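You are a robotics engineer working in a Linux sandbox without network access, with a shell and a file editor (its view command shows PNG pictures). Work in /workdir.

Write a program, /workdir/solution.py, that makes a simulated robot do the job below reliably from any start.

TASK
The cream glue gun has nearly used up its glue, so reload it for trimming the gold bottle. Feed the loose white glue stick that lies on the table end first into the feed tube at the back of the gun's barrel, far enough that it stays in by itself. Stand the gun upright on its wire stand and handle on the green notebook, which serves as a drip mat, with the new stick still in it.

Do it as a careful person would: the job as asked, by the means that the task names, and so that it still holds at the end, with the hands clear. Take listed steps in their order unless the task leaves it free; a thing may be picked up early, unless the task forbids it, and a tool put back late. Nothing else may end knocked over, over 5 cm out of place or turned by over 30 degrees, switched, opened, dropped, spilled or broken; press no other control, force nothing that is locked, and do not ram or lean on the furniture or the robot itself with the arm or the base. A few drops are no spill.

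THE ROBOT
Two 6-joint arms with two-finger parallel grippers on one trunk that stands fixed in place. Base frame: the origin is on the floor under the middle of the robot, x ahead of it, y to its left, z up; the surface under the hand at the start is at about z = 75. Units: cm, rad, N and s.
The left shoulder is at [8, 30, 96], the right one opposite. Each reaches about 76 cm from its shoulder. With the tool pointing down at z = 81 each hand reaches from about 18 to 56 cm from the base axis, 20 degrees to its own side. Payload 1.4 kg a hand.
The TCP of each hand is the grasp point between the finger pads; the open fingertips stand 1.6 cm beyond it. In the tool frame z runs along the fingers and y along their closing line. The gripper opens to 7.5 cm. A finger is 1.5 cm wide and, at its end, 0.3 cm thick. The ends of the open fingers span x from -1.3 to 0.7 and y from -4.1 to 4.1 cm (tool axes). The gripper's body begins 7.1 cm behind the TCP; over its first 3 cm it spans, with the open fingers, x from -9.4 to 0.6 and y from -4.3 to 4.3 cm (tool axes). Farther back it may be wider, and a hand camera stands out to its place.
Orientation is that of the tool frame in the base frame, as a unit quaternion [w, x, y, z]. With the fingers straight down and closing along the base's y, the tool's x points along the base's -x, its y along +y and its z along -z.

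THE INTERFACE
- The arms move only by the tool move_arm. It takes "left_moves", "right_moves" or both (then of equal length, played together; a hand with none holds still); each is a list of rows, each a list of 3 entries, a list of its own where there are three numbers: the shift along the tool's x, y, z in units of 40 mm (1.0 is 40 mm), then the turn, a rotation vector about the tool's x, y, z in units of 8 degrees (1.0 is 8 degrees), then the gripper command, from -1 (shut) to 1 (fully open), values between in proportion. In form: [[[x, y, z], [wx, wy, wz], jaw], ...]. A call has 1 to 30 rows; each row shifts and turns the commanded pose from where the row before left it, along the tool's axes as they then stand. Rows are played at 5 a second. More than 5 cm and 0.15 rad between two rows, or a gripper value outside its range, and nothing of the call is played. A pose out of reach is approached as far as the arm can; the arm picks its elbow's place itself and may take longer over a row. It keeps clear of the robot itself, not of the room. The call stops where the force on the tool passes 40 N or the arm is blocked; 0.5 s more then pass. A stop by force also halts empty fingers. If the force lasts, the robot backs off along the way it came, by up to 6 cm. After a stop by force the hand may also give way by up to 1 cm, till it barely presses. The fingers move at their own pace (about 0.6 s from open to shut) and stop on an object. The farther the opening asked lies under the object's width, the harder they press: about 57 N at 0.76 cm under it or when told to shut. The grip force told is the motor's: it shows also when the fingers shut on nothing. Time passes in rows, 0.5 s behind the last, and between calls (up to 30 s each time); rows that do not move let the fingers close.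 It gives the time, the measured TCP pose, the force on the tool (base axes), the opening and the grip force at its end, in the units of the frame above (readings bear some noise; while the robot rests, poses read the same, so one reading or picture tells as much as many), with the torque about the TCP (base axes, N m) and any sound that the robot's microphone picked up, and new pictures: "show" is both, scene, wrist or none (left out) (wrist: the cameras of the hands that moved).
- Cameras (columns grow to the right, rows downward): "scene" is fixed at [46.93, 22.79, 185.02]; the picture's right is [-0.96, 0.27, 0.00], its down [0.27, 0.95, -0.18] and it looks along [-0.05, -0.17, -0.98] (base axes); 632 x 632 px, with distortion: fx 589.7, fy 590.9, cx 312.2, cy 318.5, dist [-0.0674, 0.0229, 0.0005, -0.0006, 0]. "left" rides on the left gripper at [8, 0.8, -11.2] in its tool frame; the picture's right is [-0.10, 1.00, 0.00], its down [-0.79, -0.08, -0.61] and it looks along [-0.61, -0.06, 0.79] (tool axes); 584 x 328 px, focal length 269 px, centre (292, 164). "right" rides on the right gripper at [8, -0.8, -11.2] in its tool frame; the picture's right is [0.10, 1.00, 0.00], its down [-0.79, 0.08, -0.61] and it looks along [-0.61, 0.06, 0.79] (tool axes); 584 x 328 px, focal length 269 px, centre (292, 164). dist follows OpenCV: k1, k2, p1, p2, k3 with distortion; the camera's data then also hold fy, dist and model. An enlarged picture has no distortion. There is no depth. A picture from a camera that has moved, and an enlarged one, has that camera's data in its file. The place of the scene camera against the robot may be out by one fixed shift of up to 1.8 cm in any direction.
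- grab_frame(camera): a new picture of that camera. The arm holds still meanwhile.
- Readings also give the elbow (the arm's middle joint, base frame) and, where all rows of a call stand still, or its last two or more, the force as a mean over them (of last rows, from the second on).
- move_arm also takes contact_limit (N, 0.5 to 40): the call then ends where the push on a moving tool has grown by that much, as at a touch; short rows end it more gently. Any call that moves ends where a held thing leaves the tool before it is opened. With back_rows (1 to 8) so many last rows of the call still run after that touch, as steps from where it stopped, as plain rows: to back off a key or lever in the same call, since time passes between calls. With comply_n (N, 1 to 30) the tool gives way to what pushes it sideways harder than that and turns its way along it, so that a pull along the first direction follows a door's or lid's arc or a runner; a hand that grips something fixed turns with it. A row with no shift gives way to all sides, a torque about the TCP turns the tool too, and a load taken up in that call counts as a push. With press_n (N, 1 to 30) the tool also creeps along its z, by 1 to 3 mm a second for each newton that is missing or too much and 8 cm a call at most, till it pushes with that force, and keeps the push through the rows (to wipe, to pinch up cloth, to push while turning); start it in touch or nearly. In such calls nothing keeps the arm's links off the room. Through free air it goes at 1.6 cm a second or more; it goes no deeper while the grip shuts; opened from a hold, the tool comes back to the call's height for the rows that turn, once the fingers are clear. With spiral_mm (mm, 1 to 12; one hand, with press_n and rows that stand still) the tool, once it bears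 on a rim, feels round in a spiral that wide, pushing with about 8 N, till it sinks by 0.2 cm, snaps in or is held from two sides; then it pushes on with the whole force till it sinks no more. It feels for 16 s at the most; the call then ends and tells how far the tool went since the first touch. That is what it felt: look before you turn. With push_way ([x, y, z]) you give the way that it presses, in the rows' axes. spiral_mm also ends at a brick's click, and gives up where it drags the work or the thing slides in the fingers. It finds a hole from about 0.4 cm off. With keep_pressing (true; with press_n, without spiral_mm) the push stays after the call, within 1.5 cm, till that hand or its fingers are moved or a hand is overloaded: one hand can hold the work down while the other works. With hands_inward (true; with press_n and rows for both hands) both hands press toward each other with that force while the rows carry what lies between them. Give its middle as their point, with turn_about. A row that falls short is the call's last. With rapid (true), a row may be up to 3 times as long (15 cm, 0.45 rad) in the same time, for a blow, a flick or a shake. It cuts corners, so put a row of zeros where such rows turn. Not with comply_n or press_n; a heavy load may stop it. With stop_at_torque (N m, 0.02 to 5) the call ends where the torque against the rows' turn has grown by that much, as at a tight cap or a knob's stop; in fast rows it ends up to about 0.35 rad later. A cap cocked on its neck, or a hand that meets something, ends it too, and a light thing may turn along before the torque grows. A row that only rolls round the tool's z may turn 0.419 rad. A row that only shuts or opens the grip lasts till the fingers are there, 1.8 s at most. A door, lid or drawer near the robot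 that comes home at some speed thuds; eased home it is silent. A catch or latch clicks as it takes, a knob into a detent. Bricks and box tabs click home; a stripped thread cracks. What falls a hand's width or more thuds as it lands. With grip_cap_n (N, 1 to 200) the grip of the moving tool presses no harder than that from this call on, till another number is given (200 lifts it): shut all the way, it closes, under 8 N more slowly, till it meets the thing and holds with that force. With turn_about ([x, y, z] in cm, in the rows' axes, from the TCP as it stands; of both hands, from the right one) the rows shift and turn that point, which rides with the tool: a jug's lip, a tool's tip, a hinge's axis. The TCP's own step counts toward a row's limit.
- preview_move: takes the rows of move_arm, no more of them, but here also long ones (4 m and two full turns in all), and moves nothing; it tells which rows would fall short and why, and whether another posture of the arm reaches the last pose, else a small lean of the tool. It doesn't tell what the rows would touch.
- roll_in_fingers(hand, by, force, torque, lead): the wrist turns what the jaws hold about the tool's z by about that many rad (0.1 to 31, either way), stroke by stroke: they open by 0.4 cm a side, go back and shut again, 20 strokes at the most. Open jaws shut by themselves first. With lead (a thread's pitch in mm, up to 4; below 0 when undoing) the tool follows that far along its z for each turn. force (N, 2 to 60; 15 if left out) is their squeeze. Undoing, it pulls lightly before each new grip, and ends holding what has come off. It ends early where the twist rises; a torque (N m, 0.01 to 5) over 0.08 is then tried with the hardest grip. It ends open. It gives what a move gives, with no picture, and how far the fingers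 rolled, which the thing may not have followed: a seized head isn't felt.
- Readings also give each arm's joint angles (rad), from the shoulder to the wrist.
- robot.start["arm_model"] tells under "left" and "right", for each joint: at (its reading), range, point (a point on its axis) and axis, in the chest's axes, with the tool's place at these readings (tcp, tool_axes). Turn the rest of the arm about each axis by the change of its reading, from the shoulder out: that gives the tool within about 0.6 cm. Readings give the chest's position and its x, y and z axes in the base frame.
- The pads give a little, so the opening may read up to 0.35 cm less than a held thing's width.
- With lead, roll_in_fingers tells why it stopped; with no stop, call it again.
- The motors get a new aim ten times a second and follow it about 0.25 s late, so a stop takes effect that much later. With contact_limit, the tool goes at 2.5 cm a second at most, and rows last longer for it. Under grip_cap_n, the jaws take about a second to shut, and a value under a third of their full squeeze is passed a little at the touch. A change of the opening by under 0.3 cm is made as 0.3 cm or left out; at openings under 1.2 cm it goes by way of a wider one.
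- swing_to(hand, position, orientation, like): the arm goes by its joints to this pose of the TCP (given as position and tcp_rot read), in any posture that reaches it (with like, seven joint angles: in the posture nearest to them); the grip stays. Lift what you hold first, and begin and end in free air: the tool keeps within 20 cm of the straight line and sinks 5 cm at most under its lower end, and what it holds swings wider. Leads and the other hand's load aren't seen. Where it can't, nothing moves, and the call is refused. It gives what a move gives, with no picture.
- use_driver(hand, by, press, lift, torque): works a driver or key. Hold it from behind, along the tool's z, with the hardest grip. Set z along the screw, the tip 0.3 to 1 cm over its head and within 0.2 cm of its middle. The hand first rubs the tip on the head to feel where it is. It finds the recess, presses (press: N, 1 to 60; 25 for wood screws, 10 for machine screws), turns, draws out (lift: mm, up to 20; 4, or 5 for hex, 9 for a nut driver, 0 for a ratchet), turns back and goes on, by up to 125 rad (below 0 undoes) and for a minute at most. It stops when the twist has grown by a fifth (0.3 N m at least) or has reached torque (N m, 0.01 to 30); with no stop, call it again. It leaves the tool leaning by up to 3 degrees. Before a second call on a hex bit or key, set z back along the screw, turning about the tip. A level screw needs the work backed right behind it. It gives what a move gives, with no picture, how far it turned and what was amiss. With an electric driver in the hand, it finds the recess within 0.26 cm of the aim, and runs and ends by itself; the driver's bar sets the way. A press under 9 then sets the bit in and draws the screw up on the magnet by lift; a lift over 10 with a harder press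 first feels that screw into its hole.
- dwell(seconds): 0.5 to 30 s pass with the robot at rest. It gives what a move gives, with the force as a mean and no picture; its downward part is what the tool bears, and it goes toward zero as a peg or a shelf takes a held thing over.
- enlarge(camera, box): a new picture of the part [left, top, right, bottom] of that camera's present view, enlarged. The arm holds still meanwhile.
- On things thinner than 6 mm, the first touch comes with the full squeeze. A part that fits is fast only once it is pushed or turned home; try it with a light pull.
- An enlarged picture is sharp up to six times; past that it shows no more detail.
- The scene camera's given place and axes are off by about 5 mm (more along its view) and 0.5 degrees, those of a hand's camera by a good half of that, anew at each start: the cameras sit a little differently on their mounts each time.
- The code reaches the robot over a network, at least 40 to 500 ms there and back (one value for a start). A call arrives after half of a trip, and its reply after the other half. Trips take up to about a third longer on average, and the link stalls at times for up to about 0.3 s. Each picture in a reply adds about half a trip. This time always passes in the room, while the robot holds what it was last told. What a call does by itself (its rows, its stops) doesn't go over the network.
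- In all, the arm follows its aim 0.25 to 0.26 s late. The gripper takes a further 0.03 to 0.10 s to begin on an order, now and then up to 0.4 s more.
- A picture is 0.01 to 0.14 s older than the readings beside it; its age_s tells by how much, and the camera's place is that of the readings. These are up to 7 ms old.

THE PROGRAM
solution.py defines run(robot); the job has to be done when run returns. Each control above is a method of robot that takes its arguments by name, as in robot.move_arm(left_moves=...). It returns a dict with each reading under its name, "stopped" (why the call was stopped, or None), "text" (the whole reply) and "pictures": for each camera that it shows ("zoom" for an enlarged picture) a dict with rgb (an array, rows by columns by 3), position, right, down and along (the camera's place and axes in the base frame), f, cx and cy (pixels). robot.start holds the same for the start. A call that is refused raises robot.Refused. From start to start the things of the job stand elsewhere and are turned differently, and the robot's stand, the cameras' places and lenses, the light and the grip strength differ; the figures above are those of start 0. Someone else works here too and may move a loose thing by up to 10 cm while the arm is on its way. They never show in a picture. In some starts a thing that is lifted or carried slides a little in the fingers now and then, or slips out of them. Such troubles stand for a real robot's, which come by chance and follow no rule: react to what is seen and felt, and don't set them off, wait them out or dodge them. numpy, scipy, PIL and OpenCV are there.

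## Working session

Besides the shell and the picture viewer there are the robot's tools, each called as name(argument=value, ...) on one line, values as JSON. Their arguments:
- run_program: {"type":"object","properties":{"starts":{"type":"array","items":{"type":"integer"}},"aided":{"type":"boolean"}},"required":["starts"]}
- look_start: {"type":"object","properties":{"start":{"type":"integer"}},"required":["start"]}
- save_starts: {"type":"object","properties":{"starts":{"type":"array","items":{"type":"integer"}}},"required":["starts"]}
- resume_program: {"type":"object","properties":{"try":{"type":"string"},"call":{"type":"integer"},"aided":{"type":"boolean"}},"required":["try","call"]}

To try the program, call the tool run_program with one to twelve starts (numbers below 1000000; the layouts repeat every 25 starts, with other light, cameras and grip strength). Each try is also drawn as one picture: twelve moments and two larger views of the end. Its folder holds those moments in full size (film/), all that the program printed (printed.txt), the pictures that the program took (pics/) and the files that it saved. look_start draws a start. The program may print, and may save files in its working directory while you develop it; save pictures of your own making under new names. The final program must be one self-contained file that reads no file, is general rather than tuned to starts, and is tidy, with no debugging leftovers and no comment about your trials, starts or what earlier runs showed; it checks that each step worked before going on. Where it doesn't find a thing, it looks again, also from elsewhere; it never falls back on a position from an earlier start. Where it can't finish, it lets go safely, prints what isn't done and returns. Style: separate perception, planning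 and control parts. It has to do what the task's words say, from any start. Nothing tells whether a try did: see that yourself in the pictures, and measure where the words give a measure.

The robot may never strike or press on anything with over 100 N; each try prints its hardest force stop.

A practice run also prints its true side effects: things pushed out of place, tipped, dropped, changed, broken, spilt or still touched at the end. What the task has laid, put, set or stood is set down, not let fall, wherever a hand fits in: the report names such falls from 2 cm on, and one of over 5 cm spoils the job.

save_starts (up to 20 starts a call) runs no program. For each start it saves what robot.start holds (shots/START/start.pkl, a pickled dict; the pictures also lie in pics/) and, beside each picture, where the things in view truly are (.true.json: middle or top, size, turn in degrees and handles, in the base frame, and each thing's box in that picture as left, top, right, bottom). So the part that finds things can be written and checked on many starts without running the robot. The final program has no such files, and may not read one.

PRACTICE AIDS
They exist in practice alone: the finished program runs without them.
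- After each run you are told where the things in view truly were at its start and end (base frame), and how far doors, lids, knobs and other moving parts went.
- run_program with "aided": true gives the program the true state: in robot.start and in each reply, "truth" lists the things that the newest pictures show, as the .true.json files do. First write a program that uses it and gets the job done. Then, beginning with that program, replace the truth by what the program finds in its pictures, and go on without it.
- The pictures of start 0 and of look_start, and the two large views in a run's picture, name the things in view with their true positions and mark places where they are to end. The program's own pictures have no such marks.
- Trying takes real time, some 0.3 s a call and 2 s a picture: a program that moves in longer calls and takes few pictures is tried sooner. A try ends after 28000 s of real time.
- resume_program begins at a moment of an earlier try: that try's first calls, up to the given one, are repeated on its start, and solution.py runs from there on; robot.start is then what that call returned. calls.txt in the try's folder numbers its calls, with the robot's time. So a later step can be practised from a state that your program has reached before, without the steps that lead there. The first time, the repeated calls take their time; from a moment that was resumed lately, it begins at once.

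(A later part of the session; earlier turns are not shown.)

```bash
cd /workdir; cat src/c_track.py
```

```text
# ======================================================================================
# Perception: pictures, colours, and fitting a shape's outline
# ======================================================================================

class Picture:
    """A camera picture with the place and lens that took it."""

    def __init__(self, data):
        self.rgb = np.asarray(data["rgb"])
        axes = np.column_stack([data["right"], data["down"], data["along"]])
        self.pose = Pose(data["position"], Rotation.from_matrix(axes).as_matrix())
        self.focal = np.array([data["f"], data.get("fy") or data["f"]], float)
        self.centre = np.array([data["cx"], data["cy"]], float) - 0.5
        self.dist = np.array(data["dist"], float) if data.get("dist") is not None else None
        self.size = np.array(self.rgb.shape[1::-1])

    def moved(self, motion):
        """The same picture, as if taken from a place moved by this much."""
        twin = copy(self)
        twin.pose = motion @ self.pose
        return twin

    def project(self, points):
        local = (np.asarray(points, float) - self.pose.p) @ self.pose.R
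        depth = np.maximum(local[..., 2], 0.5)
        x, y = local[..., 0] / depth, local[..., 1] / depth
        if self.dist is not None:
            k1, k2, p1, p2, k3 = self.dist
            r2 = np.minimum(x * x + y * y, 2.0)
            gain = 1 + r2 * (k1 + r2 * (k2 + r2 * k3))
            x, y = (x * gain + 2 * p1 * x * y + p2 * (r2 + 2 * x * x),
                    y * gain + p1 * (r2 + 2 * y * y) + 2 * p2 * x * y)
        return np.stack([x, y], axis=-1) * self.focal + self.centre

    def scale(self, points):
        """Pixels to the cm at these points."""
        return self.focal[0] / np.maximum((points - self.pose.p) @ self.pose.R[:, 2], 0.5)

    def shows(self, pixels, border=2):
        return ((pixels >= border) & (pixels <= self.size - 1 - border)).all(axis=-1)


def sample(image, pixels, outside=None):
    """The image's values at these pixels; beyond its border the nearest ones, or `outside`."""
    flat = np.asarray(pixels, np.float32).reshape(-1, 2)
    count, width = len(flat), 1024
    grid = np.zeros((count // width + 1, width, 2), np.float32)
    grid.reshape(-1, 2)[:count] = np.clip(flat, -9, 9999)
    mode = cv2.BORDER_REPLICATE if outside is None else cv2.BORDER_CONSTANT
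    values = cv2.remap(image, grid, None, cv2.INTER_LINEAR, borderMode=mode, borderValue=outside or 0)
    return values.reshape(-1, *image.shape[2:])[:count].reshape(*pixels.shape[:-1], *image.shape[2:])


def ramp(value, low, high):
    return np.clip((value - low) / (high - low), 0, 1)


def tones(rgb):
    """Log brightness, green against red, and blue against red."""
    logs = np.log(np.asarray(rgb, np.float32) + 12)
    return np.stack([logs.mean(axis=-1), logs[..., 1] - logs[..., 0], logs[..., 2] - logs[..., 0]], axis=-1)


def greenness(tone):
    """Near 1 for the cover's green, also where warm light or a sheen makes it pale."""
    green, blue = tone[..., 1], tone[..., 2]
    return ramp(np.min([green + 0.05, green - 0.5 * blue, green - blue], axis=0), 0.07, 0.14)


def outline(parts, pose, picture, spacing):
    """Points on the visible outline of each part: own place, outward normal in the picture, part."""
    eye = pose.inverse()(picture.pose.p)
    places, normals, owners = [], [], []
    for index, part in enumerate(parts):
        world = pose(part.points)
        if part.colour is None or ((world - picture.pose.p) @ picture.pose.R[:, 2]).min() < 1.0:
            continue
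        pixels = picture.project(world)
        first = cv2.convexHull(pixels.astype(np.float32), returnPoints=False)[:, 0]
        second = np.roll(first, -1)
        sides = pixels[second] - pixels[first]
        lengths = np.linalg.norm(sides, axis=1) / picture.scale(world[first]) + 1e-9
        ends = np.cumsum(lengths)
        step = spacing * (0.5 if part.colour in ("black", "white") else 1.0)
        marks = np.arange(step / 2, ends[-1], step)
        side = np.searchsorted(ends, marks)
        share = (1 - (ends[side] - marks) / lengths[side])[:, None]
        place = part.points[first[side]] * (1 - share) + part.points[second[side]] * share
        normal = unit(sides[side][:, ::-1] * [1, -1])
        normal *= np.sign(np.sum(normal * (pixels[first[side]] - pixels.mean(axis=0)), axis=1))[:, None]
        keep = picture.shows(picture.project(pose(place)))
        for other in parts:
            if other is not part and keep.any():
                alike = other.colour == part.colour
                probe = place[keep] + unit(place[keep] - eye) * (30.0 if alike else -0.4)
                keep[keep] = ~other.hides(eye, probe, 0.1 if alike else 0.0)
        places.append(place[keep])
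        normals.append(normal[keep])
        owners.append(np.full(keep.sum(), index))
    if not places:
        return np.zeros((0, 3)), np.zeros((0, 2)), np.zeros(0, int)
    return np.vstack(places), np.vstack(normals), np.concatenate(owners)


def edge_likeness(colours, far_in, inner, outer, far_out):
    """How much four tones in a row look like the rim of a part of this colour."""
    near, far = outer - inner, far_out - far_in
    rise, fall = np.minimum(near, far), -np.maximum(near, far)
    black_rim = ramp(rise[..., 0], 0.05, 0.6) * ramp(inner[..., 0], np.log(125), np.log(85))
    on_wood = ramp(fall[..., 1], 0.02, 0.2)
    on_green = greenness(outer) * (1 - greenness(inner))
    on_cream = 0.9 * ramp(fall[..., 2], 0.01, 0.08) * (colours == "white")
    on_lighter = 0.9 * ramp(rise[..., 0], 0.02, 0.2) * ramp(rise[..., 1], 0.3, 0.2)
    on_darker = 0.6 * ramp(fall[..., 0], 0.05, 0.5)
    pale_rim = np.max([on_wood, on_green, on_cream, on_lighter, on_darker], axis=0)
    pale_rim = pale_rim * ramp(inner[..., 0], np.log(55), np.log(80)) * (1 - greenness(far_in))
    green_rim = greenness(inner) * (1 - greenness(outer))
    return np.select([colours == "black", colours == "green"], [black_rim, green_rim], pale_rim)


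class Outline:
    """A shape's expected outline in one picture."""

    def __init__(self, parts, pose, picture, spacing):
        self.picture = picture
        self.places, self.normals, self.owners = outline(parts, pose, picture, spacing)
        self.pixels = picture.project(pose(self.places))
        self.scale = picture.scale(pose(self.places))
        self.colours = np.array([part.colour for part in parts])[self.owners, None]
        self.across = (self.normals * self.scale[:, None])[:, None]


def steps_along(directions, reaches, step):
    """A grid of shifts along these directions, each as far as its reach to either side."""
    marks = [np.arange(-round(reach / step), round(reach / step) + 1) * step for reach in reaches]
    return np.stack(np.meshgrid(*marks), axis=-1).reshape(-1, len(marks)) @ np.array(directions)


def slide_outline(parts, pose, picture, shifts, step):
    """The pose shifted by that one of `shifts` (`step` cm apart) at which the outline meets most edges."""
    rim = Outline(parts, pose, picture, max(2 * step, 0.3))
    if len(rim.places) < 8:
        return pose
    scale = np.median(rim.scale)
    image = tones(cv2.GaussianBlur(picture.rgb.astype(np.float32), (0, 0), max(0.7, 0.5 * step * scale)))
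    spots = picture.project(pose(rim.places)[:, None] + shifts)
    gap = max(step, 1.5 / scale)
    likeness = edge_likeness(rim.colours, *(sample(image, spots + k * gap * rim.across) for k in (-1.5, -1, 1, 1.5)))
    far = np.sum(shifts ** 2, axis=1)
    score = (likeness * picture.shows(spots)).mean(axis=0) * (1 - 0.2 * far / far.max())
    return pose.shifted(shifts[score.argmax()])


class EdgeProbes(Outline):
    """Short lines across a shape's expected outline, with how much each spot looks like its edge."""

    STEPS = 20

    def __init__(self, parts, pose, picture, reach, spacing=0.3):
        super().__init__(parts, pose, picture, spacing)
        self.offsets = np.linspace(-reach, reach, 2 * self.STEPS + 1)
        self.strength = np.zeros((len(self.places), len(self.offsets)))
        if len(self.places):
            self._measure(reach / self.STEPS, spacing)

    def _measure(self, step, spacing):
        typical = np.median(self.scale)
        blur = max(0.7, 0.6 * step * typical)
        image = cv2.GaussianBlur(self.picture.rgb.astype(np.float32), (0, 0), blur)
        along = self.across[..., ::-1] * [1, -1]
        spots = self.pixels[:, None] + self.offsets[None, :, None] * self.across
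        gap = 1.6 * np.hypot(blur, 0.8) / typical

        def colour_at(shift):
            return np.mean([sample(image, spots + shift * gap * self.across + k * spacing * along)
                            for k in (-0.15, 0.0, 0.15)], axis=0)

        likeness = edge_likeness(self.colours, *(tones(colour_at(shift)) for shift in (-2.2, -1, 1, 2.2)))
        steepness = np.linalg.norm(colour_at(1 / 3) - colour_at(-1 / 3), axis=-1)
        span = 2 * int(1.5 * gap / step) + 1
        crest = (steepness / (ndimage.maximum_filter1d(steepness, max(span, 3), axis=1) + 1e-6)) ** 3
        self.strength = likeness * crest * self.picture.shows(spots)

    def expected(self, pose):
        """Where on each line the outline lies for this pose (cm, outward)."""
        moved = self.picture.project(pose(self.places)) - self.pixels
        return np.sum(moved * self.normals, axis=-1) / self.scale

    def pull(self, pose, window):
        """For each line: where the edge nearest to the outline lies, and how sure that is."""
        nearness = np.exp(-0.5 * ((self.offsets - self.expected(pose)[:, None]) / window) ** 2)
        weighted = self.strength * nearness
        best = self.offsets[weighted.argmax(axis=1)]
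        step = self.offsets[1] - self.offsets[0]
        width = np.maximum(2.5 * step, 3.0 / self.scale)[:, None]
        mass = self.strength ** 2 * (np.abs(self.offsets - best[:, None]) <= width) + 1e-12
        return (mass * self.offsets).sum(axis=1) / mass.sum(axis=1), weighted.max(axis=1)


@dataclass
class Fit:
    pose: Pose
    support: list       # for each picture: how well each outline point lies on an edge
    owners: list        # for each picture: the part that each outline point belongs to

    def quality(self, picture=0, part=None):
        chosen = self.support[picture] if part is None else self.support[picture][self.owners[picture] == part]
        return float(chosen.sum() / max(len(chosen), 8))

    def evidence(self):
        """Grows with the length of outline that is borne out, so a pose gains nothing by being hidden."""
        return float(np.sum(self.support[0] - 0.25))


def fit_outline(parts, pose, pictures, freedom, reaches, about=(0, 0, 0), prior=None):
    """Move a shape until its outline lies on the edges in the pictures.

    `freedom` tells how far it may be from `prior` (from its first pose if there is none): shifts
    along its own axes, then turns round them about the point `about`. `reaches` are the widths
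    of the search, round by round.
    """
    about = np.asarray(about, float)
    prior = prior or pose
    stiffness = np.diag(1 / np.maximum(freedom, 1e-5) ** 2)

    def nudged(base, twist):
        return base @ Pose(twist[:3]).turned(twist[3:], about + twist[:3])

    for reach in reaches:
        probes = [EdgeProbes(parts, pose, picture, reach) for picture in pictures]
        for window in np.array([0.6, 0.45, 0.35, 0.25, 0.25]) * reach:
            away = prior.inverse() @ pose
            matrix = stiffness.copy()
            vector = -stiffness @ np.concatenate([away(about) - about, turn_vector(away.R)])
            for probe in probes:
                if not len(probe.places):
                    continue
                now = probe.expected(pose)
                slopes = np.column_stack([(probe.expected(nudged(pose, 1e-4 * e)) - now) / 1e-4
                                          for e in np.eye(6)])
                found, sure = probe.pull(pose, window)
                weights = (sure / (0.03 + window)) ** 2
                matrix += slopes.T @ (slopes * weights[:, None])
                vector += slopes.T @ (weights * (found - now))
            pose = nudged(pose, np.linalg.solve(matrix, vector))
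    support = [probe.pull(pose, 0.3 * reaches[-1])[1] if len(probe.places) else np.zeros(0) for probe in probes]
    return Fit(pose, support, [probe.owners for probe in probes])
```

```bash
cd /workdir; cat src/d1_find.py src/d2_feed.py
```

```text
# ======================================================================================
# Perception: finding the things of the job
# ======================================================================================

WORK_AREA = np.array([[24.0, -60.0], [88.0, 62.0]])


class Colours:
    """How much each pixel looks like the green cover, like wood, or like something brown, dark or pale."""

    def __init__(self, picture):
        tone = tones(cv2.GaussianBlur(picture.rgb.astype(np.float32), (0, 0), 0.7))
        brown = (tone[..., 1] < -0.2) & (tone[..., 2] < tone[..., 1] - 0.12)
        off = tone - np.median(tone[brown] if brown.mean() > 0.02 else tone.reshape(-1, 3), axis=0)
        self.green = greenness(tone)
        self.brown = ramp(off[..., 1], 0.25, 0.15) * brown
        self.wood = ramp(off[..., 1], 0.12, 0.06) * brown
        self.dark = ramp(off[..., 0], -0.1, -0.45)
        self.pale = (ramp(off[..., 1], 0.1, 0.25) * ramp(off[..., 2], 0.25, 0.45) * ramp(off[..., 0], -0.1, 0.15)
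                     * (1 - self.green))


def sweep(picture, marks, turns, cell, count):
    """The `count` best places and turns on the table for a pattern of marks.

    A mark is a colour map, points of the thing, and a weight for that colour being found there.
    """
    pad = int(np.ceil(max(np.abs(points).max() for _, points, _ in marks) * 1.5 / cell))
    xs, ys = (np.arange(low - pad * cell, high + pad * cell, cell) for low, high in WORK_AREA.T)
    ground = np.stack([*np.meshgrid(xs, ys, indexing="ij"), np.full((len(xs), len(ys)), TABLE_Z)], axis=-1)
    rows, columns = len(xs) - 2 * pad, len(ys) - 2 * pad
    scores = np.zeros((len(turns), rows, columns), np.float32)
    for image, points, weight in marks:
        levels = np.floor(points[:, 2])
        for level in np.unique(levels):
            layer = points[levels == level]
            plan = sample(image.astype(np.float32), picture.project(ground + EZ * layer[:, 2].mean()), outside=0)
            plan *= weight / len(points)
            for k, angle in enumerate(turns):
                for i, j in np.round(layer @ turn(EZ * angle).T[:, :2] / cell).astype(int) + pad:
                    scores[k] += plan[i:i + rows, j:j + columns]
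    found = []
    for _ in range(count):
        k, i, j = np.unravel_index(scores.argmax(), scores.shape)
        found.append(Pose.level(xs[i + pad], ys[j + pad], TABLE_Z, turns[k]))
        alike = np.abs(wrapped(np.arange(len(turns)) - k, len(turns))) < len(turns) / 4
        scores[alike, max(i - pad // 2, 0):i + pad // 2, max(j - pad // 2, 0):j + pad // 2] = -np.inf
    return found


def beside(distance, *lines):
    """Points so far to either side of these rows of points."""
    return np.vstack([line + side * distance * unit(np.cross(line[-1] - line[0], EZ))
                      for line in lines for side in (-1, 1)])


def gun_guesses(picture, posture):
    colours = Colours(picture)
    limbs = posture(MOUTH + np.outer(np.arange(2, 14, 1.5), BORE)), posture(np.linspace([0, -6, 2], [0, -2.5, 5.3], 4))
    black_bits = posture([part.points.mean(axis=0) for part in (COLLAR, NOZZLE_SLEEVE, CORD_SLEEVE)])
    marks = [(colours.pale, beside(0.8, *limbs), 1.3), (colours.pale, beside(3.3, *limbs), -1.0),
             (ndimage.maximum_filter(colours.dark, 5), black_bits, 0.6)]
    return [place @ posture for place in sweep(picture, marks, np.arange(0, 360, 5) * DEG, 0.4, 10)]


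def stick_guesses(picture):
    colours = Colours(picture)
    spine = np.outer(np.linspace(-4.4, 4.4, 9), EY) + EZ * STICK_RADIUS
    past_ends = np.outer([-6.6, -5.9, 5.9, 6.6], EY) + EZ * STICK_RADIUS
    marks = [(colours.pale, spine, 1.2), (colours.pale, beside(1.2, spine), -1.0), (colours.pale, past_ends, -0.6)]
    return [pose.shifted(EZ * STICK_RADIUS) for pose in sweep(picture, marks, np.arange(0, 180, 5) * DEG, 0.3, 4)]


def book_guesses(picture):
    colours = Colours(picture)
    grid = steps_along([EX, EY], [1, 1], 1 / 4)
    rim = grid[np.abs(grid).max(axis=1) > 0.99]
    cover, border = (grid * [*(BOOK_HALF - 0.6), 0], rim * [*(BOOK_HALF + 0.8), 0])
    marks = [(colours.green - 2 * colours.wood, cover + EZ * BOOK_HEIGHT, 1.0),
             (colours.green - 0.1 * colours.wood, border + EZ * BOOK_HEIGHT, -1.5)]
    return [pose.shifted(EZ * BOOK_HEIGHT) for pose in sweep(picture, marks, np.arange(0, 180, 4) * DEG, 0.5, 1)]


def gun_from_above(picture, expected, reach=1.5, swing=0.0, lean=0.0, parts=GUN):
    """The gun in a picture from above: up to `reach` cm aside, `swing` rad turned, `lean` rad tilted.

    It may look a little larger or smaller than expected, but is given at the expected height.
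    """
    freedom = np.sqrt(np.square([[2, 2, 1.5], [lean, lean, 0.2]]) @ expected.R ** 2).ravel()
    fits = []
    for twist in steps_along(turn(EZ * expected.yaw).T, [lean, lean, swing], 8 * DEG):
        pose = expected.turned(twist, expected(GUN_HOLD))
        pose = slide_outline(parts, pose, picture, steps_along([EX, EY], [reach, reach], 0.35), 0.35)
        fits.append(fit_outline(parts, pose, [picture], freedom, (1, 0.7, 0.5, 0.25), GUN_HOLD))
    fit = max(fits, key=Fit.evidence)
    sight = fit.pose(GUN_HOLD) - picture.pose.p
    fit.pose = fit.pose.shifted(sight / sight[2] * (expected(GUN_HOLD) - fit.pose(GUN_HOLD))[2])
    return fit


def gun_from_hand(picture, expected, reach, prior=None):
    """The gun in the picture of a hand's camera, whose axes may be some degrees off."""
    fits = []
    for shift in steps_along([picture.pose.R[:, 2]], [0.6 * reach], 1.5):
        across = steps_along(picture.pose.R.T[:2], [reach, reach], 0.25)
        pose = slide_outline(GUN, expected.shifted(shift), picture, across, 0.25)
        fits.append(fit_outline(GUN, pose, [picture], [2] * 3 + [0.06] * 3, (1, 0.7, 0.5, 0.25), GUN_HOLD,
                                prior or expected))
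    return max(fits, key=Fit.quality)


def lying_stick(picture, expected, reach=0.8, play=0.0):
    """The stick on the table, up to `reach` cm aside; `play` is how far the camera's height may be off."""
    shifts = steps_along([EX, EY], [reach, reach], 0.15)
    pose = slide_outline(STICK, expected, picture, shifts, 0.2)
    return fit_outline(STICK, pose, [picture], [1, 1, play, 0.04 * play, 0, 0.2], (0.9, 0.9, 0.6, 0.4, 0.25))


def is_plain_rod(picture, stick):
    """Whether what lies there is pale and smooth all along, and no longer or wider than the stick."""
    spine = np.outer(np.linspace(-4.3, 4.3, 60), EY)
    pixels = picture.project(stick(np.array([spine + EX * x for x in (-0.3, 0, 0.3)])))
    roughness = np.median(np.abs(np.diff(tones(sample(picture.rgb, pixels))[..., 0], axis=1)))
    pale = Colours(picture).pale.astype(np.float32)
    beyond = sample(pale, picture.project(stick(np.outer([-6, 6], EY))))
    flanks = sample(pale, picture.project(stick(np.array([spine - 1.3 * EX, spine + 1.3 * EX])))).mean(axis=1)
    say('rod',roughness*100,sample(pale, pixels).mean(),beyond,flanks)
    return roughness < 0.035 and sample(pale, pixels).mean() > 0.6 and beyond.min() < 0.5 and flanks.max() < 0.55


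def depth_in_tube(picture, gun):
    """How deep the stick sits in the gun, going by how far it stands out; None if it is not there.

    It shows as a band of one hue that is bluer, or much lighter, than what lies on either side.
    """
    tube = gun @ TUBE
    lengths = np.arange(1.0, 2 * STICK_HALF, 0.05)
    blurred = cv2.GaussianBlur(picture.rgb.astype(np.float32), (0, 0), 0.08 * picture.scale(tube.p))
    hues = tones(blurred) * np.float32([0.25, 1, 1])
    across = unit(np.cross(tube.R[:, 1], tube.p - picture.pose.p))
    bands = []
    for aside, slant in product((-0.15, 0, 0.15), np.arange(-0.1, 0.11, 0.02)):
        spine = tube(np.outer(-lengths, EY)) + np.outer(aside + slant * lengths, across)
        left, *inner, right = (sample(hues, picture.project(spine + x * across)) for x in (-0.8, -0.3, 0, 0.3, 0.8))
        light, green, blue = np.transpose([inner[0] - left, inner[2] - right])
        contrast = np.maximum(blue - green, light - 0.075).min(axis=1)
        own = np.median(inner, axis=0)
        unlike = np.linalg.norm(own - np.median(own[lengths < 4], axis=0), axis=1)
        bands.append(ramp(contrast, 0.015, 0.045) * ramp(unlike, 0.3, 0.15))
    band = max(bands, key=np.sum)
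    end_face = 0.2      # the band seems longer by what shows of it
    depth = 2 * STICK_HALF + end_face - lengths[np.cumsum(band - 0.5).argmax()]
    say('stick_depth',band[lengths < 5.5].mean(),depth,tdepth())
    return depth if band[lengths < 5.5].mean() > 0.5 else None


def barest(picture, spots, gun):
    """Those of these spots that have the least round them but wood and the gun itself."""
    brown, eye = Colours(picture).brown.astype(np.float32), gun.inverse()(picture.pose.p)

    def clutter(spot):
        points = spot + steps_along([EX, EY], [13, 13], 1)
        own = np.any([part.hides(eye, gun.inverse()(points), 1.0) for part in ANY_GUN], axis=0)
        return np.mean(~own & (sample(brown, picture.project(points)) < 0.5))

    shares = np.array([clutter(spot) for spot in spots])
    return spots[shares < shares.min() + 0.03]


def cover_evidence(picture, book):
    """The square cm that speak for the notebook's lying there, and those against: wood in it, green round it."""
    colours, step = Colours(picture), 0.4
    spots = steps_along([EX, EY], BOOK_HALF + 3, step)
    room = (BOOK_HALF - np.abs(spots[:, :2])).min(axis=1)
    green, wood = (sample(image.astype(np.float32), picture.project(book(spots)), outside=0) * step ** 2
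                   for image in (colours.green, colours.wood))
    return green[room > 0].sum(), green[room < -0.8].sum() + wood[room > 0.8].sum()


def lying_book(picture, expected):
    """The notebook, if it is about there and enough of it shows."""
    fit = fit_outline(BOOK, expected, [picture], [0.5, 0.5, 0, 0, 0, 0.05], (1.2, 0.8, 0.5))
    in_favour, against = cover_evidence(picture, fit.pose)
    in_view = picture.shows(picture.project(fit.pose(BOOK[0].points))).mean() >= 0.5
    return fit.pose if in_view and fit.quality() > 0.2 and in_favour > max(100, 12 * against) else None


class FeedGauge:
    """Measures the held stick against the feed tube, with the scene camera and the hand's camera.

    Each camera sees the tube's collar and the stick at once, so neither's true place need be known.
    """

    def __init__(self, cameras, hand, gun, held):
        self.cameras, self.hand = cameras, hand
        self.gun = gun                  # as the scene camera has it
        self.held = held                # the stick in the tool's axes
        self.skew = Pose([0, 0, 0])     # takes the hand's readings to the scene camera's frame
        self.locked = False

    @property
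    def tube(self):
        """The tube's mouth, in the frame of the hand's readings."""
        return self.skew.inverse() @ self.gun @ TUBE

    @property
    def way(self):
        return self.tube.R[:, 1]

    @property
    def tip(self):
        """The stick's tip now, in the tube's axes: aside, deep, up."""
        return (self.tube.inverse() @ self.hand.pose @ self.held)(STICK_TIP)

    def measure(self, with_stick=True):
        """Takes new pictures; tells whether they showed the collar and, if asked for, the stick."""
        scene = self.cameras.close_up("scene", self.gun(MOUTH), 5)
        landmarks = self.tube([EY, -5 * EY, -13.5 * EZ])
        wrist = self.cameras.close_up(self.hand.side, landmarks, 1.5 if self.locked else 3)
        self.locked = any(self._fit_tube(scene, wrist, search)
                          and (not with_stick or self._fit_stick(scene, wrist.moved(self.skew), search))
                          for search in ((False, True) if self.locked else (True,)))
        return self.locked

    def _fit_tube(self, scene, wrist, search):
        gun = gun_from_above(scene, self.gun, 3.0 if search else 1.2).pose
        collar = fit_outline([COLLAR], gun, [scene], [0.3, 0.3, 0, 0, 0, 0], (0.8, 0.4, 0.2))
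        seen = gun_from_hand(wrist, self.skew.inverse() @ collar.pose, 3.5 if search else 1.0, collar.pose)
        near_collar = fit_outline([COLLAR], seen.pose, [wrist], [0.1] * 3 + [0] * 3, (0.2, 0.12))
        say('gauge',search,[round(q,2) for q in(seen.quality(),collar.quality(), near_collar.quality())])
        if min(seen.quality(), collar.quality(), near_collar.quality()) < 0.5:
            return False
        self.gun, self.skew = collar.pose, collar.pose @ near_collar.pose.inverse()
        return True

    def _fit_stick(self, scene, wrist, search):
        tool = self.skew @ self.hand.pose
        stick = tool @ self.held
        if search:
            stick = slide_outline(STICK, stick, wrist, steps_along(stick.R.T, [0.6, 2.0, 0.8], 0.12), 0.12)
            stick = fit_outline(STICK, stick, [wrist], [0.3, 0.3, 0.3, 0.07, 0, 0.03], (0.3, 0.2)).pose
        sight = unit(stick(STICK_TIP) - wrist.pose.p)
        stick = slide_outline(STICK, stick, scene, steps_along([sight], [1.2 if search else 0.3], 0.06), 0.06)
        tip_shows = (self.gun.inverse()(stick(STICK_TIP)) - MOUTH) @ BORE < -0.4
        freedom = [0.3, 0.3 * tip_shows, 0.3, 0.07, 0, 0.07]
        fit = fit_outline(STICK, stick, [scene, wrist], freedom, (0.25, 0.2, 0.15), STICK_TIP)
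        say('gauge stick',search,fit.quality(0), fit.quality(1))
        if min(fit.quality(0), fit.quality(1)) < 0.35:
            return False
        self.held = tool.inverse() @ fit.pose
        return True


class Eyes:
    """Finds the things of the job, and looks again where one does not show."""

    def __init__(self, cameras):
        self.cameras = cameras

    def _search(self, name, guesses, confirm):
        for camera in self.cameras.viewpoints():
            for guess in guesses(self.cameras.whole(camera)):
                pose = confirm(guess, camera)
                if pose is not None:
                    return pose
        raise Trouble(f"the {name} is nowhere to be seen")

    def find_gun(self):
        def ranked(picture):
            fits = [gun_from_above(picture, guess, 2.0, parts=ANY_GUN)
                    for posture in (STANDING, *FALLEN) for guess in gun_guesses(picture, posture)]
            return [fit.pose for fit in sorted(fits, key=Fit.evidence, reverse=True)[:2]]

        return self._search("glue gun", ranked, self.gun_at)

    def find_stick(self):
        return self._search("glue stick", stick_guesses, self.stick_at)

    def find_book(self):
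        return self._search("notebook", book_guesses, self.book_at)

    def find_free_spots(self, gun, near):
        """Spots on the table for the gun, at most a hand's width from this place."""
        spots = np.array([*near(GUN_HOLD)[:2], TABLE_Z]) + steps_along([EX, EY], [10, 10], 5)
        return barest(self.cameras.whole("scene"), spots, gun)

    def gun_at(self, expected, camera="scene"):
        """The gun at rest, if it is about there."""
        picture = self.cameras.close_up(camera, expected(GUN_ENDS), 4)
        fit = gun_from_above(picture, expected, 2.0, 8 * DEG, 3.9 * DEG * stands(expected), ANY_GUN)
        say('gun_at',fit.quality(),fit.quality(part=0),fit.pose([0,2.33,6.4]),fit.pose.yaw/DEG,fit.pose.tilt/DEG,gt())
        return fit.pose if fit.quality() > 0.35 and fit.quality(part=GUN.index(COLLAR)) > 0.4 else None

    def stick_at(self, expected, camera="scene"):
        """The lying stick, if it is about there."""
        near = camera != "scene"
        picture = self.cameras.close_up(camera, expected([STICK_TIP, -STICK_TIP]), 3.5)
        fit = lying_stick(picture, expected, 3.0 if near else 1.0, 1.0 if near else 0.0)
        say('stick_at',camera,fit.quality(),fit.pose.p,fit.pose.yaw/DEG)
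        return fit.pose if fit.quality() > 0.55 and is_plain_rod(picture, fit.pose) else None

    def book_at(self, expected, camera):
        """The notebook, if it is about there."""
        return lying_book(self.cameras.close_up(camera, expected(BOOK[0].points), 3), expected)

    def follow_book(self, book):
        """The notebook, last seen there. The arm may hide it, so it is sought anew only if it shows to have moved."""
        picture = self.cameras.close_up("scene", book(BOOK[0].points), 3)
        _, against = cover_evidence(picture, book)
        say('book_at',_,against,book.p,book.yaw/DEG,lying_book(picture, book) is not None)
        return lying_book(picture, book) or (book if against < 6 else self.find_book())

    def gun_ahead(self, side, expected, reach):
        """The gun as the hand that comes to take it sees it."""
        picture = self.cameras.close_up(side, expected([MOUTH + EZ, NOZZLE, *FEET]), 3)
        fit = gun_from_hand(picture, expected, reach)
        say('gun_ahead',fit.quality(),fit.pose(GUN_HOLD)-expected(GUN_HOLD),turn_vector(fit.pose.R@expected.R.T)/DEG)
        return fit.pose if fit.quality() > 0.3 else None

    def held_gun(self, expected, grip):
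        """The gun in the hand. From above, its tilt shows well only while it is about upright."""
        picture = self.cameras.close_up("scene", expected(GUN_ENDS), 6)
        parts, lean = ANY_GUN + [grip.hand], 12.1 * DEG * stands(expected)
        fit = gun_from_above(picture, expected, 3.0, 0, 0.32 * lean, parts)
        if fit.quality() < 0.6:
            fit = max(fit, gun_from_above(picture, expected, 4.0, 8 * DEG, lean, parts), key=Fit.evidence)
        say('held_gun',fit.quality(),fit.pose([0,2.33,6.4]),fit.pose.yaw/DEG,fit.pose.tilt/DEG,fit.pose.R[2,:2]/DEG,gt(),'ev',fit.evidence())
        return fit.pose if fit.quality() > 0.33 and fit.evidence() > 8 else None

    def stick_depth(self, gun):
        """How deep the stick sits in the gun, if it does."""
        picture = self.cameras.close_up("scene", (gun @ TUBE)([[0, 0, 0], -2 * STICK_TIP]), 3)
        return depth_in_tube(picture, fit_outline([COLLAR], gun, [picture], [0.3, 0.3, 0, 0, 0, 0], (0.4, 0.2)).pose)
```

```bash
cd /workdir; cat src/h_job.py
```

```text
# ======================================================================================
# Control: the work of each hand
# ======================================================================================

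def need(result, problem):
    if result is None:
        raise Trouble(problem)
    return result


class StickHand:
    """The hand that feeds the stick."""

    OPENING = 3.0
    FEED_DEPTH = BORE_DEPTH - 0.12
    MOST_PUSH = 28.0
    FLEX = 0.04     # cm a newton by which the arm's links bend, unseen by its readings

    def __init__(self, hand, eyes):
        self.hand, self.eyes = hand, eyes
        self.grasp = None
        self.found_at = None    # where the stick was at first
        self.laying = None      # the tool's pose for laying the held stick there
        self.gauge = None       # set while the hand is at the tube
        self.roll = 0.0         # of the hand round the bore

    @property
    def has_stick(self):
        return self.hand.holding and self.hand.gap < 1.4

    def check_hold(self):
        if not self.has_stick:
            raise Trouble("the glue stick is not in the fingers")

    def find(self, gun, obstacles):
        """Look for the lying stick, with the hand out of the way, and for a grasp clear of these parts."""
        self.hand.park()
        stick = self.eyes.find_stick()
        self.grasp = plan_stick_grasp(self.hand.model, stick, gun, obstacles, self.OPENING)
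        self.found_at = self.found_at or stick
        return stick

    def pick(self, gun, obstacles):
        """Take the stick off the table, clear of these parts (in the gun's axes).

        A narrow gap shows that only the fingers' ends have it; it is then laid down and taken anew.
        """
        hand = self.hand
        for least_gap in (0.88, 0.88, 0.88, 0.6):
            if self._straddle(self.find(gun, obstacles)):
                hand.set_opening(0)
                self.laying = Pose([*self.found_at.p[:2], min(hand.pose.p[2], TABLE_Z + 2)], hand.pose.R)
                if self.has_stick and hand.rise(5) and self.has_stick and hand.gap > least_gap:
                    return
            say('pick failed',hand.gap)
            self.retire()
        raise Trouble("the glue stick could not be picked up")

    def _straddle(self, stick):
        """Bring the open fingers down round the stick's middle; tells whether it still lies there."""
        hand, grasp = self.hand, self.grasp
        hand.opening = self.OPENING
        hand.move(high_over(hand.model, grasp.tool(stick)))
        for height in (5.0, 2.5):
            above = grasp.tool(stick).shifted(EZ * height)
            hand.move(above)
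            hand.settle(above, tolerance=0.3)
            stick = self.eyes.stick_at(stick, hand.side)
            if stick is None:
                return False
        tool = grasp.tool(stick)
        hand.settle(tool.shifted(1.5 * EZ))
        hand.follow([hand.aim.shifted(EZ * (tool.p[2] - 1.3 - hand.aim.p[2]))], 0.8, rest=1)
        stick = self.eyes.stick_at(stick, hand.side)
        if stick is None:
            return False
        aside, along, _ = stick.inverse()(hand.pose(grasp.held.p))
        say('down',aside,along,_)
        return abs(aside) < 0.9 and abs(along) < 0.9

    def _with_tip_at(self, depth, away=0.0):
        """The tool with the stick along the bore, its tip this deep and so far off toward the hand's side."""
        return feed_pose(self.gauge.tube, self.gauge.held, self.roll, turn(EY * self.roll) @ [0, depth, away])

    def _come_beside_mouth(self, gun, held):
        """Bring the hand, with the stick or without, to where its camera has the tube in view."""
        hand, with_stick = self.hand, self.hand.opening == 0
        gauge = FeedGauge(self.eyes.cameras, hand, gun, held)
        self.roll = plan_feed_roll(hand.model, gauge.tube, held)
        self.gauge = gauge
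        waiting = self._with_tip_at(-3, 8)
        hand.rise(waiting.p[2] - hand.aim.p[2] - 3)
        hand.move(waiting)
        for depth, away in ((-1.8, 4.5), (-2.8, 4.0), (-1.0, 5.5), (-2.0, 3.5)):
            if with_stick:
                self.check_hold()
            hand.move(self._with_tip_at(depth, away))
            hand.settle(self._with_tip_at(depth, away), tolerance=0.4)
            if self.has_stick == with_stick and gauge.measure(with_stick):
                return gauge
        raise Trouble("the stick and the feed tube can't be made out together")

    def _line_up(self, gun):
        """Bring the stick in line with the bore, its tip just short of the mouth."""
        hand, gauge = self.hand, self._come_beside_mouth(gun, self.grasp.held)
        say('tip',gauge.tip,gauge.held(STICK_TIP),gauge.held.R[:,1])
        hand.follow([self._with_tip_at(-2.5, away) for away in (3, 0)], 1.5)
        hand.stroke(self._with_tip_at(-1.2), gauge.way)
        for _ in range(7):
            seen = gauge.measure()
            slant = np.linalg.norm(turn_between(hand.pose.R @ gauge.held.R[:, 1], gauge.way))
            say('tip',gauge.tip,slant/DEG)
            if seen and np.linalg.norm(gauge.tip + 0.7 * EY) < 0.35 and slant < 2 * DEG:
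                return
            hand.stroke(self._with_tip_at(-0.7) @ hand.pose.inverse() @ hand.aim, gauge.way)
            self.check_hold()
        raise Trouble("the stick does not line up with the feed tube")

    def enter(self, gun):
        """Dab the tip at the mouth until it is in: the bore leaves only a millimetre of play.

        Gives the aim at which the tip rests in the mouth.
        """
        self._line_up(gun)
        hand, gauge = self.hand, self.gauge
        gain = np.array([0.6, 1.0, 0.6])
        for _ in range(25):
            point, way = gauge.held(STICK_TIP), gauge.way
            hand.stroke(hand.trimmed(gauge.tube.R @ (gain * (0.1 * EY - gauge.tip)), point, way), way)
            self.check_hold()
            gain = np.full(3, 0.45)
            aside, deep, up = gauge.tip
            say('dab',gauge.tip)
            if np.hypot(aside, up) > 0.1 or deep < -0.05:
                continue
            resting = hand.aim
            hand.press(resting, 3.5 * way, point)
            seen = gauge.measure()
            aside, deep, up = gauge.tip
            say('entered?',gauge.tip,tdepth())
            if seen and deep > 0.03 and np.hypot(aside, up) < (0.22 if deep > 0.17 else 0.11):
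                return resting
            hand.follow([resting.shifted(-1.5 * way)], 0.8)
            hand.stroke(resting.shifted(-0.8 * way), way)
            gauge.measure()
            gain[1] = 1.0
        raise Trouble("the stick does not enter the feed tube")

    def push(self, resting, holder):
        """Push the stick down the bore, no harder than it takes, with the gun held against it."""
        hand, gauge = self.hand, self.gauge
        point, way = gauge.held(STICK_TIP), gauge.way
        start = hand.pose(point)

        def lean(force):
            aim = resting.shifted(way * ((hand.pose(point) - start) @ way))
            hand.press(aim, force * way, point, holder.bracing(-force * way))

        force = force_when_seen = 4.0
        limit, depth = self.MOST_PUSH, gauge.tip[1]
        for _ in range(40):
            lean(force)
            self.check_hold()
            progress = gauge.tip[1] - self.FLEX * (force - force_when_seen) - depth
            depth += progress
            if depth > 2.6 and progress > 0.1 and gauge.measure(with_stick=False):
                force_when_seen, depth = force, gauge.tip[1]
            say('push',force,progress,depth,'true',tdepth(),gauge.tip)
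            if progress > 0.3 and depth > 1.5 and force > 6:
                limit = min(force + 4, self.MOST_PUSH)
            missing = self.FEED_DEPTH - depth
            home = missing < 0.1 + 0.2 * progress or (missing < 0.28 and progress < 0.08)
            if home or force >= limit:
                break
            force += np.clip(5 * (min(0.5 * missing + 0.06, 0.8) - progress), -3, 2)
        for share in (0.35, 0.0):
            lean(share * force)
        if depth < 1.0:
            raise Trouble("the stick does not go down the feed tube")

    def leave_stick(self):
        """Open the fingers and draw them off the stick sideways."""
        hand = self.hand
        hand.set_opening(self.OPENING)
        clear = hand.aim.shifted(-4 * hand.aim.R[:, 2])
        hand.follow([clear], 1.0)
        hand.move(clear.shifted(-4 * clear.R[:, 2] - 7 * self.gauge.way))
        self.gauge = None

    def regrip(self, gun, depth):
        """Take the stick, which is this deep in the tube, 4.5 cm behind the mouth. Gives the aim there."""
        hand = self.hand
        hand.opening = self.OPENING
        gauge = self._come_beside_mouth(gun, held_stick(28 * DEG).shifted(-0.6 * EZ))
        for away in (3, 0):
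            hand.move(self._with_tip_at(0.5, away), 1.5)
            hand.settle(self._with_tip_at(0.5, away))
        gauge.measure(with_stick=False)
        hand.settle(self._with_tip_at(0.5))
        hand.set_opening(0)
        self.check_hold()
        gauge.measure(with_stick=False)
        gauge.held = gauge.held @ Pose(EY * (depth - gauge.tip[1]))
        return hand.aim

    def retire(self):
        """Leave the stick in the tube or lay it back, if it is still held, and take the hand out of the way."""
        hand = self.hand
        if self.gauge is not None:
            if hand.holding and self.gauge.tip[1] > 0.5:
                self.leave_stick()
            else:
                hand.follow([hand.pose.shifted(-5 * self.gauge.way)], 1.0)
        for height, step in ((16, 2.5), (2, 2.0), (-1, 0.6)):
            if hand.holding and self.laying:
                hand.move(hand.model.in_reach(self.laying.shifted(EZ * height)), step)
        self.gauge = None
        if hand.opening == 0:
            hand.set_opening(self.OPENING)
        hand.park()


class GunHand:
    """A hand that holds and carries the gun."""

    CARRY_HEIGHT = 22.0     # lifts the cord clear of what it lies on

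    def __init__(self, hand, eyes):
        self.hand, self.eyes = hand, eyes
        self.grip = None
        self.gun = None         # as the scene camera last saw it
        self.seen_from = None   # the tool's pose at that time
        self.resting = None     # the aim at which the hand just holds the gun on the ground
        self.places = []        # while the gun is lifted: where it can be put down

    def check_hold(self):
        if not self.hand.holding:
            raise Trouble("the glue gun has slipped out of the fingers")

    def tool_for(self, gun):
        """The tool's pose that puts the held gun there."""
        hold = self.grip.tool.p
        return self.seen_from.turned(turn_vector(gun.R @ self.gun.R.T)).shifted(gun(hold) - self.gun(hold))

    def sight(self, ground=None):
        """See how the gun lies in the hand; tells whether it showed. `ground` is the height that it rests at."""
        now, then = self.hand.pose, self.seen_from
        expected = self.gun.turned(turn_vector(now.R @ then.R.T), self.gun(self.grip.tool.p)).shifted(now.p - then.p)
        if ground is not None:
            expected = expected.shifted(EZ * (ground - underside(expected)))
        seen = self.eyes.held_gun(expected, self.grip)
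        self.gun, self.seen_from = seen or expected, now
        return seen is not None

    def take(self, gun, grip):
        """Grip the gun where it rests, without lifting it."""
        hand, hold = self.hand, grip.tool.p
        felt = ahead = gun      # in the frame of the hand's readings
        swing = plan_gun_swing(hand.model, gun, grip)
        self.gun, self.grip = gun, grip

        def tool(back):
            return (felt @ grip.tool).turned(EZ * swing).shifted(back * gun.R @ grip.way_in)

        hand.opening = grip.opening
        hand.rise(TABLE_Z + 19 - hand.pose.p[2])
        hand.move(hand.model.in_reach(tool(12).shifted(5 * EZ)))
        for back, reach, trust in ((12, 3.0, 1.0), (7, 1.0, 0.6)):
            short_of_it = hand.model.in_reach(tool(back))
            hand.move(short_of_it)
            hand.settle(short_of_it, tolerance=0.4)
            ahead = need(self.eyes.gun_ahead(hand.side, ahead, reach), "the glue gun is not where it was")
            felt = felt.shifted(trust * (ahead(hold) - felt(hold)))
            swing = plan_gun_swing(hand.model, felt, grip)
        hand.move(tool(0), 1.5)
        hand.settle(tool(0))
        self.seen_from = hand.pose
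        if not self.sight(underside(gun)) or np.linalg.norm(self.gun(hold) - gun(hold)) > 1.5:
            raise Trouble("the glue gun is not where it was")
        hand.set_opening(grip.width + 0.9)
        hand.set_opening(0)
        say('gripped',hand.gap)
        if abs(hand.gap - grip.width) > 0.6:
            raise Trouble("the fingers did not shut squarely on the gun")
        self.gun = gun.turned(EZ * swing, gun(hold))
        self.straighten(underside(gun))

    def straighten(self, ground):
        """Turn the hand until the gun rests squarely on the ground, which has this height."""
        for turns_left in (3, 2, 1, 0):
            seen = self.sight(ground)
            settled = at_rest(self.gun, ground)
            if not seen or not turns_left or self.gun.angle(settled) < 3 * DEG:
                break
            self.hand.nudge(self.tool_for(settled))
        self.resting = self.hand.aim

    def bracing(self, force):
        """This hand and its aim for holding against a push; the table takes a part of it."""
        return self.hand, self.hand.pressing(self.resting, 0.6 * force * [1, 1, 0])

    def lift(self):
        """Take the gun off the ground, and make sure that the grip is as good as it was."""
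        gap = self.hand.gap
        self.places = [at_rest(self.gun, underside(self.gun))]
        self.hand.rise(9, 2.0)
        say('lifted',gap,self.hand.gap,gt())
        self.check_hold()
        if self.hand.gap < gap - 0.4:
            raise Trouble("the glue gun has slid in the fingers")

    def carry_to(self, place):
        """Bring the lifted gun over this place, the higher the farther it has to go and turn."""
        hand, tool = self.hand, self.tool_for(place)
        height = min(self.CARRY_HEIGHT, 7 + np.linalg.norm((tool.p - hand.pose.p)[:2]) + 7 * tool.angle(hand.pose))
        top = Pose([*hand.aim.p[:2], tool.p[2] + height], hand.aim.R)
        for pose in (top, tool.shifted(EZ * height), tool.shifted(EZ * 9)):
            hand.move(hand.model.in_reach(pose), 2.0)
            self.check_hold()
        self._hover(place)

    def _hover(self, place):
        """Hold the gun squarely a little over its place, however it hangs in the fingers."""
        goal = place.shifted(3.5 * EZ)
        for _ in range(4):
            seen = self.sight()
            offset = np.linalg.norm(self.gun(FEET) - goal(FEET), axis=1).max()
            if seen and self.gun.angle(goal) < 3 * DEG and offset < 0.8:
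                return
            self.hand.settle(self.tool_for(goal), tolerance=0.3, tries=3, most_lag=9)
            self.check_hold()

    def lower(self, place):
        """Let the gun down until it sinks no more. Pressing it down would drag its stand, which folds."""
        hand, tool = self.hand, self.tool_for(place)
        self.places[1:] = [place]
        stalls = 0
        for _ in range(20):
            height = hand.pose.p[2]
            hand.nudge(Pose([*tool.p[:2], height - 0.7], tool.R))
            self.check_hold()
            stalls = stalls + 1 if height - hand.pose.p[2] < 0.2 else 0
            say('lower',hand.pose.p-tool.p,height-hand.pose.p[2],gt())
            if stalls >= (1 if hand.pose.p[2] < tool.p[2] + 1.5 else 2):
                break
        hand.press(hand.pose, -EZ)
        say('rested',hand.pose.p-tool.p,gt())
        if abs(hand.pose.p[2] - tool.p[2]) > 3.5:
            raise Trouble("the gun did not come to rest at the height of its place")
        self.sight(underside(place))
        self.resting = hand.aim

    def shift_to(self, place):
        self.lift()
        self.carry_to(place)
        self.lower(place)
        self.places = []

    def let_go(self):
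        """Take the strain off the resting gun, open the fingers and draw them off it."""
        hand = self.hand
        self.places = []
        if hand.holding:
            hand.press(hand.pose, -1.5 * EZ)
            hand.set_opening(hand.gap + 0.6)
        elif hand.opening == 0:
            hand.rise(3, 1.2)
        hand.set_opening(self.grip.opening)
        if hand.pose.p[2] < TABLE_Z + 16:
            hand.move(hand.model.in_reach(hand.aim.shifted(self.gun.R @ self.grip.way_out)), 1.2)
        self.grip = None
        hand.park()

    def retire(self):
        """Put the gun on the nearest known place if it is lifted, and take the hand out of the way."""
        if self.grip is None:
            return
        if self.hand.holding and self.places:
            place = min(self.places, key=self.hand.pose.distance)
            with suppress(Trouble):
                self.carry_to(place)
                self.lower(place)
        self.let_go()


# ======================================================================================
# The job
# ======================================================================================

class Job:
    """Looks how things stand, does what is still missing, and looks again."""

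    ROUNDS = 16
    FIRM_DEPTH = 3.3

    def __init__(self, robot):
        self.failures = (Trouble, robot.Refused)
        left, right = Hand(robot, "left"), Hand(robot, "right")
        self.eyes = Eyes(Cameras(robot, [left, right]))
        self.holder, self.helper = GunHand(left, self.eyes), GunHand(right, self.eyes)
        self.feeder = StickHand(right, self.eyes)
        self.found_at = None    # where the gun was at first
        self.pushes = 0         # how often the stick was pushed into the tube
        self.placings = 0       # how often the gun was carried to the notebook
        self.depth = None       # of the new stick in the tube, once it is there
        self.stood_at = None    # where the gun was let go on the notebook

    @property
    def is_loaded(self):
        """The stick is well down the tube, or as far as several pushes got it."""
        return bool(self.depth) and (self.depth > self.FIRM_DEPTH or self.pushes >= 3)

    def run(self):
        troubles = []
        for _ in range(self.ROUNDS):
            try:
                if self.work():
                    print(f"Done: the stick is {self.depth:.1f} cm deep in the gun, which stands on the notebook.")
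                    return
            except self.failures as trouble:
                print(f"Trouble: {trouble}.")
                for worker in (self.helper, self.feeder, self.holder):
                    with suppress(*self.failures):
                        worker.retire()
                troubles.append(str(trouble))
                if troubles.count(troubles[-1]) == self.ROUNDS // 2:
                    break
        print("Not done:", "the gun was not seen to stand on the notebook." if self.depth else
              "the stick is not in the gun, and the gun is not on the notebook.")

    def work(self):
        """One round; tells whether it found nothing left to do."""
        eyes = self.eyes
        gun = (self.stood_at and eyes.gun_at(self.stood_at)) or eyes.find_gun()
        self.found_at, self.stood_at = self.found_at or gun, None
        if not stands(gun):
            self.right_gun(gun)
            return False
        self.depth = eyes.stick_depth(gun) if self.pushes else None
        book = eyes.find_book()
        if self.is_loaded:
            if room_on_book(book, gun(GUN_HOLD)) > 0 and gun.p[2] < book.p[2] - 0.5:
                gun = need(eyes.gun_at(gun.shifted(EZ * BOOK_HEIGHT)), "the glue gun is not where it was")
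            say('final',room_on_book(book, gun(FEET)),room_on_book(book, gun(NOZZLE)))
            if room_on_book(book, gun(FEET)) > 0.3 and (room_on_book(book, gun(NOZZLE)) > 0 or self.placings >= 2):
                if gun.R[2, 1] < -3.5 * DEG:
                    raise Trouble("the gun's wire stand has folded")
                return True
            self.holder.take(gun, TOP_GRIP)
        else:
            self.load(gun)
        self.stand_gun(book)
        return False

    def right_gun(self, gun):
        """Stand the fallen gun up, or lay it where that can be done."""
        arm, other_arm = self.holder.hand.model, self.helper.hand.model
        taker, grip, place = plan_righting(arm, other_arm, gun, self.eyes.find_free_spots(gun, self.found_at))
        say('righting',taker is arm,grip.tool.p,grip.tool.R[:,2],place.p,place.yaw/DEG,place.tilt/DEG)
        worker = self.holder if taker is arm else self.helper
        worker.take(gun, grip)
        worker.shift_to(place)
        worker.let_go()

    def other_place(self, gun):
        spots = self.eyes.find_free_spots(gun, self.found_at)
        return plan_feed_place(self.holder.hand.model, self.feeder.hand.model, gun, spots)

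    def free_stick(self, gun):
        """The lying stick. If it can't be seen or got at, the gun is moved aside for the next round."""
        try:
            return self.feeder.find(gun, GUN)
        except Trouble:
            place = self.other_place(gun)
            if place.distance(gun) > 7:
                self.holder.take(gun, TOP_GRIP)
                self.holder.shift_to(place)
            raise

    def load(self, gun):
        """Feed the stick into the standing gun, which the other hand holds against the push."""
        holder, feeder = self.holder, self.feeder
        if self.depth:
            holder.take(gun, TOP_GRIP)
        elif gun.inverse()(self.free_stick(gun).p)[1] > -11:    # the holding hand would be in the way
            feeder.pick(gun, GUN)
            feeder.hand.park()
            holder.take(gun, TOP_GRIP)
        else:
            holder.take(gun, TOP_GRIP)
            feeder.pick(holder.gun, GUN + [TOP_GRIP.hand])
        if ease_of_feeding(feeder.hand.model, holder.gun) < 0.15:
            holder.shift_to(self.other_place(gun))
        while not self.is_loaded:
            resting = feeder.regrip(holder.gun, self.depth) if self.depth else feeder.enter(holder.gun)
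            self.pushes += 1
            feeder.push(resting, holder)
            feeder.leave_stick()
            holder.sight(underside(holder.gun))
            self.depth = self.eyes.stick_depth(holder.gun)
            need(self.depth, "the stick did not stay in the feed tube")
        feeder.retire()

    def stand_gun(self, book):
        """Carry the held gun to the notebook, and let go once it stands well on it."""
        holder, eyes = self.holder, self.eyes
        book = eyes.follow_book(book)
        stand = plan_stand(holder.hand.model, book, holder.gun.yaw)
        holder.lift()
        self.placings += 1
        for least_room in (0.8, 0.8, 0.5, 0.4):
            say('stand',stand.p,stand.yaw/DEG,room_on_book(book,stand(FEET)),room_on_book(book,stand(NOZZLE)))
            holder.carry_to(stand)
            book = eyes.follow_book(book)
            if self.fits(stand, book, least_room):
                holder.lower(stand)
                book = eyes.follow_book(book)
                if self.fits(holder.gun, book, least_room):
                    holder.let_go()
                    self.stood_at = Pose.level(*holder.gun.p[:2], book.p[2], holder.gun.yaw)
                    return
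            stand = plan_stand(holder.hand.model, book, holder.gun.yaw)
        raise Trouble("the gun does not come to stand squarely on the notebook")

    @staticmethod
    def fits(gun, book, least_room):
        return (gun.tilt < 7 * DEG and room_on_book(book, gun(FEET)) > least_room
                and room_on_book(book, gun(NOZZLE)) > 8 * (least_room - 0.8))


def run(robot):
    Job(robot).run()
```

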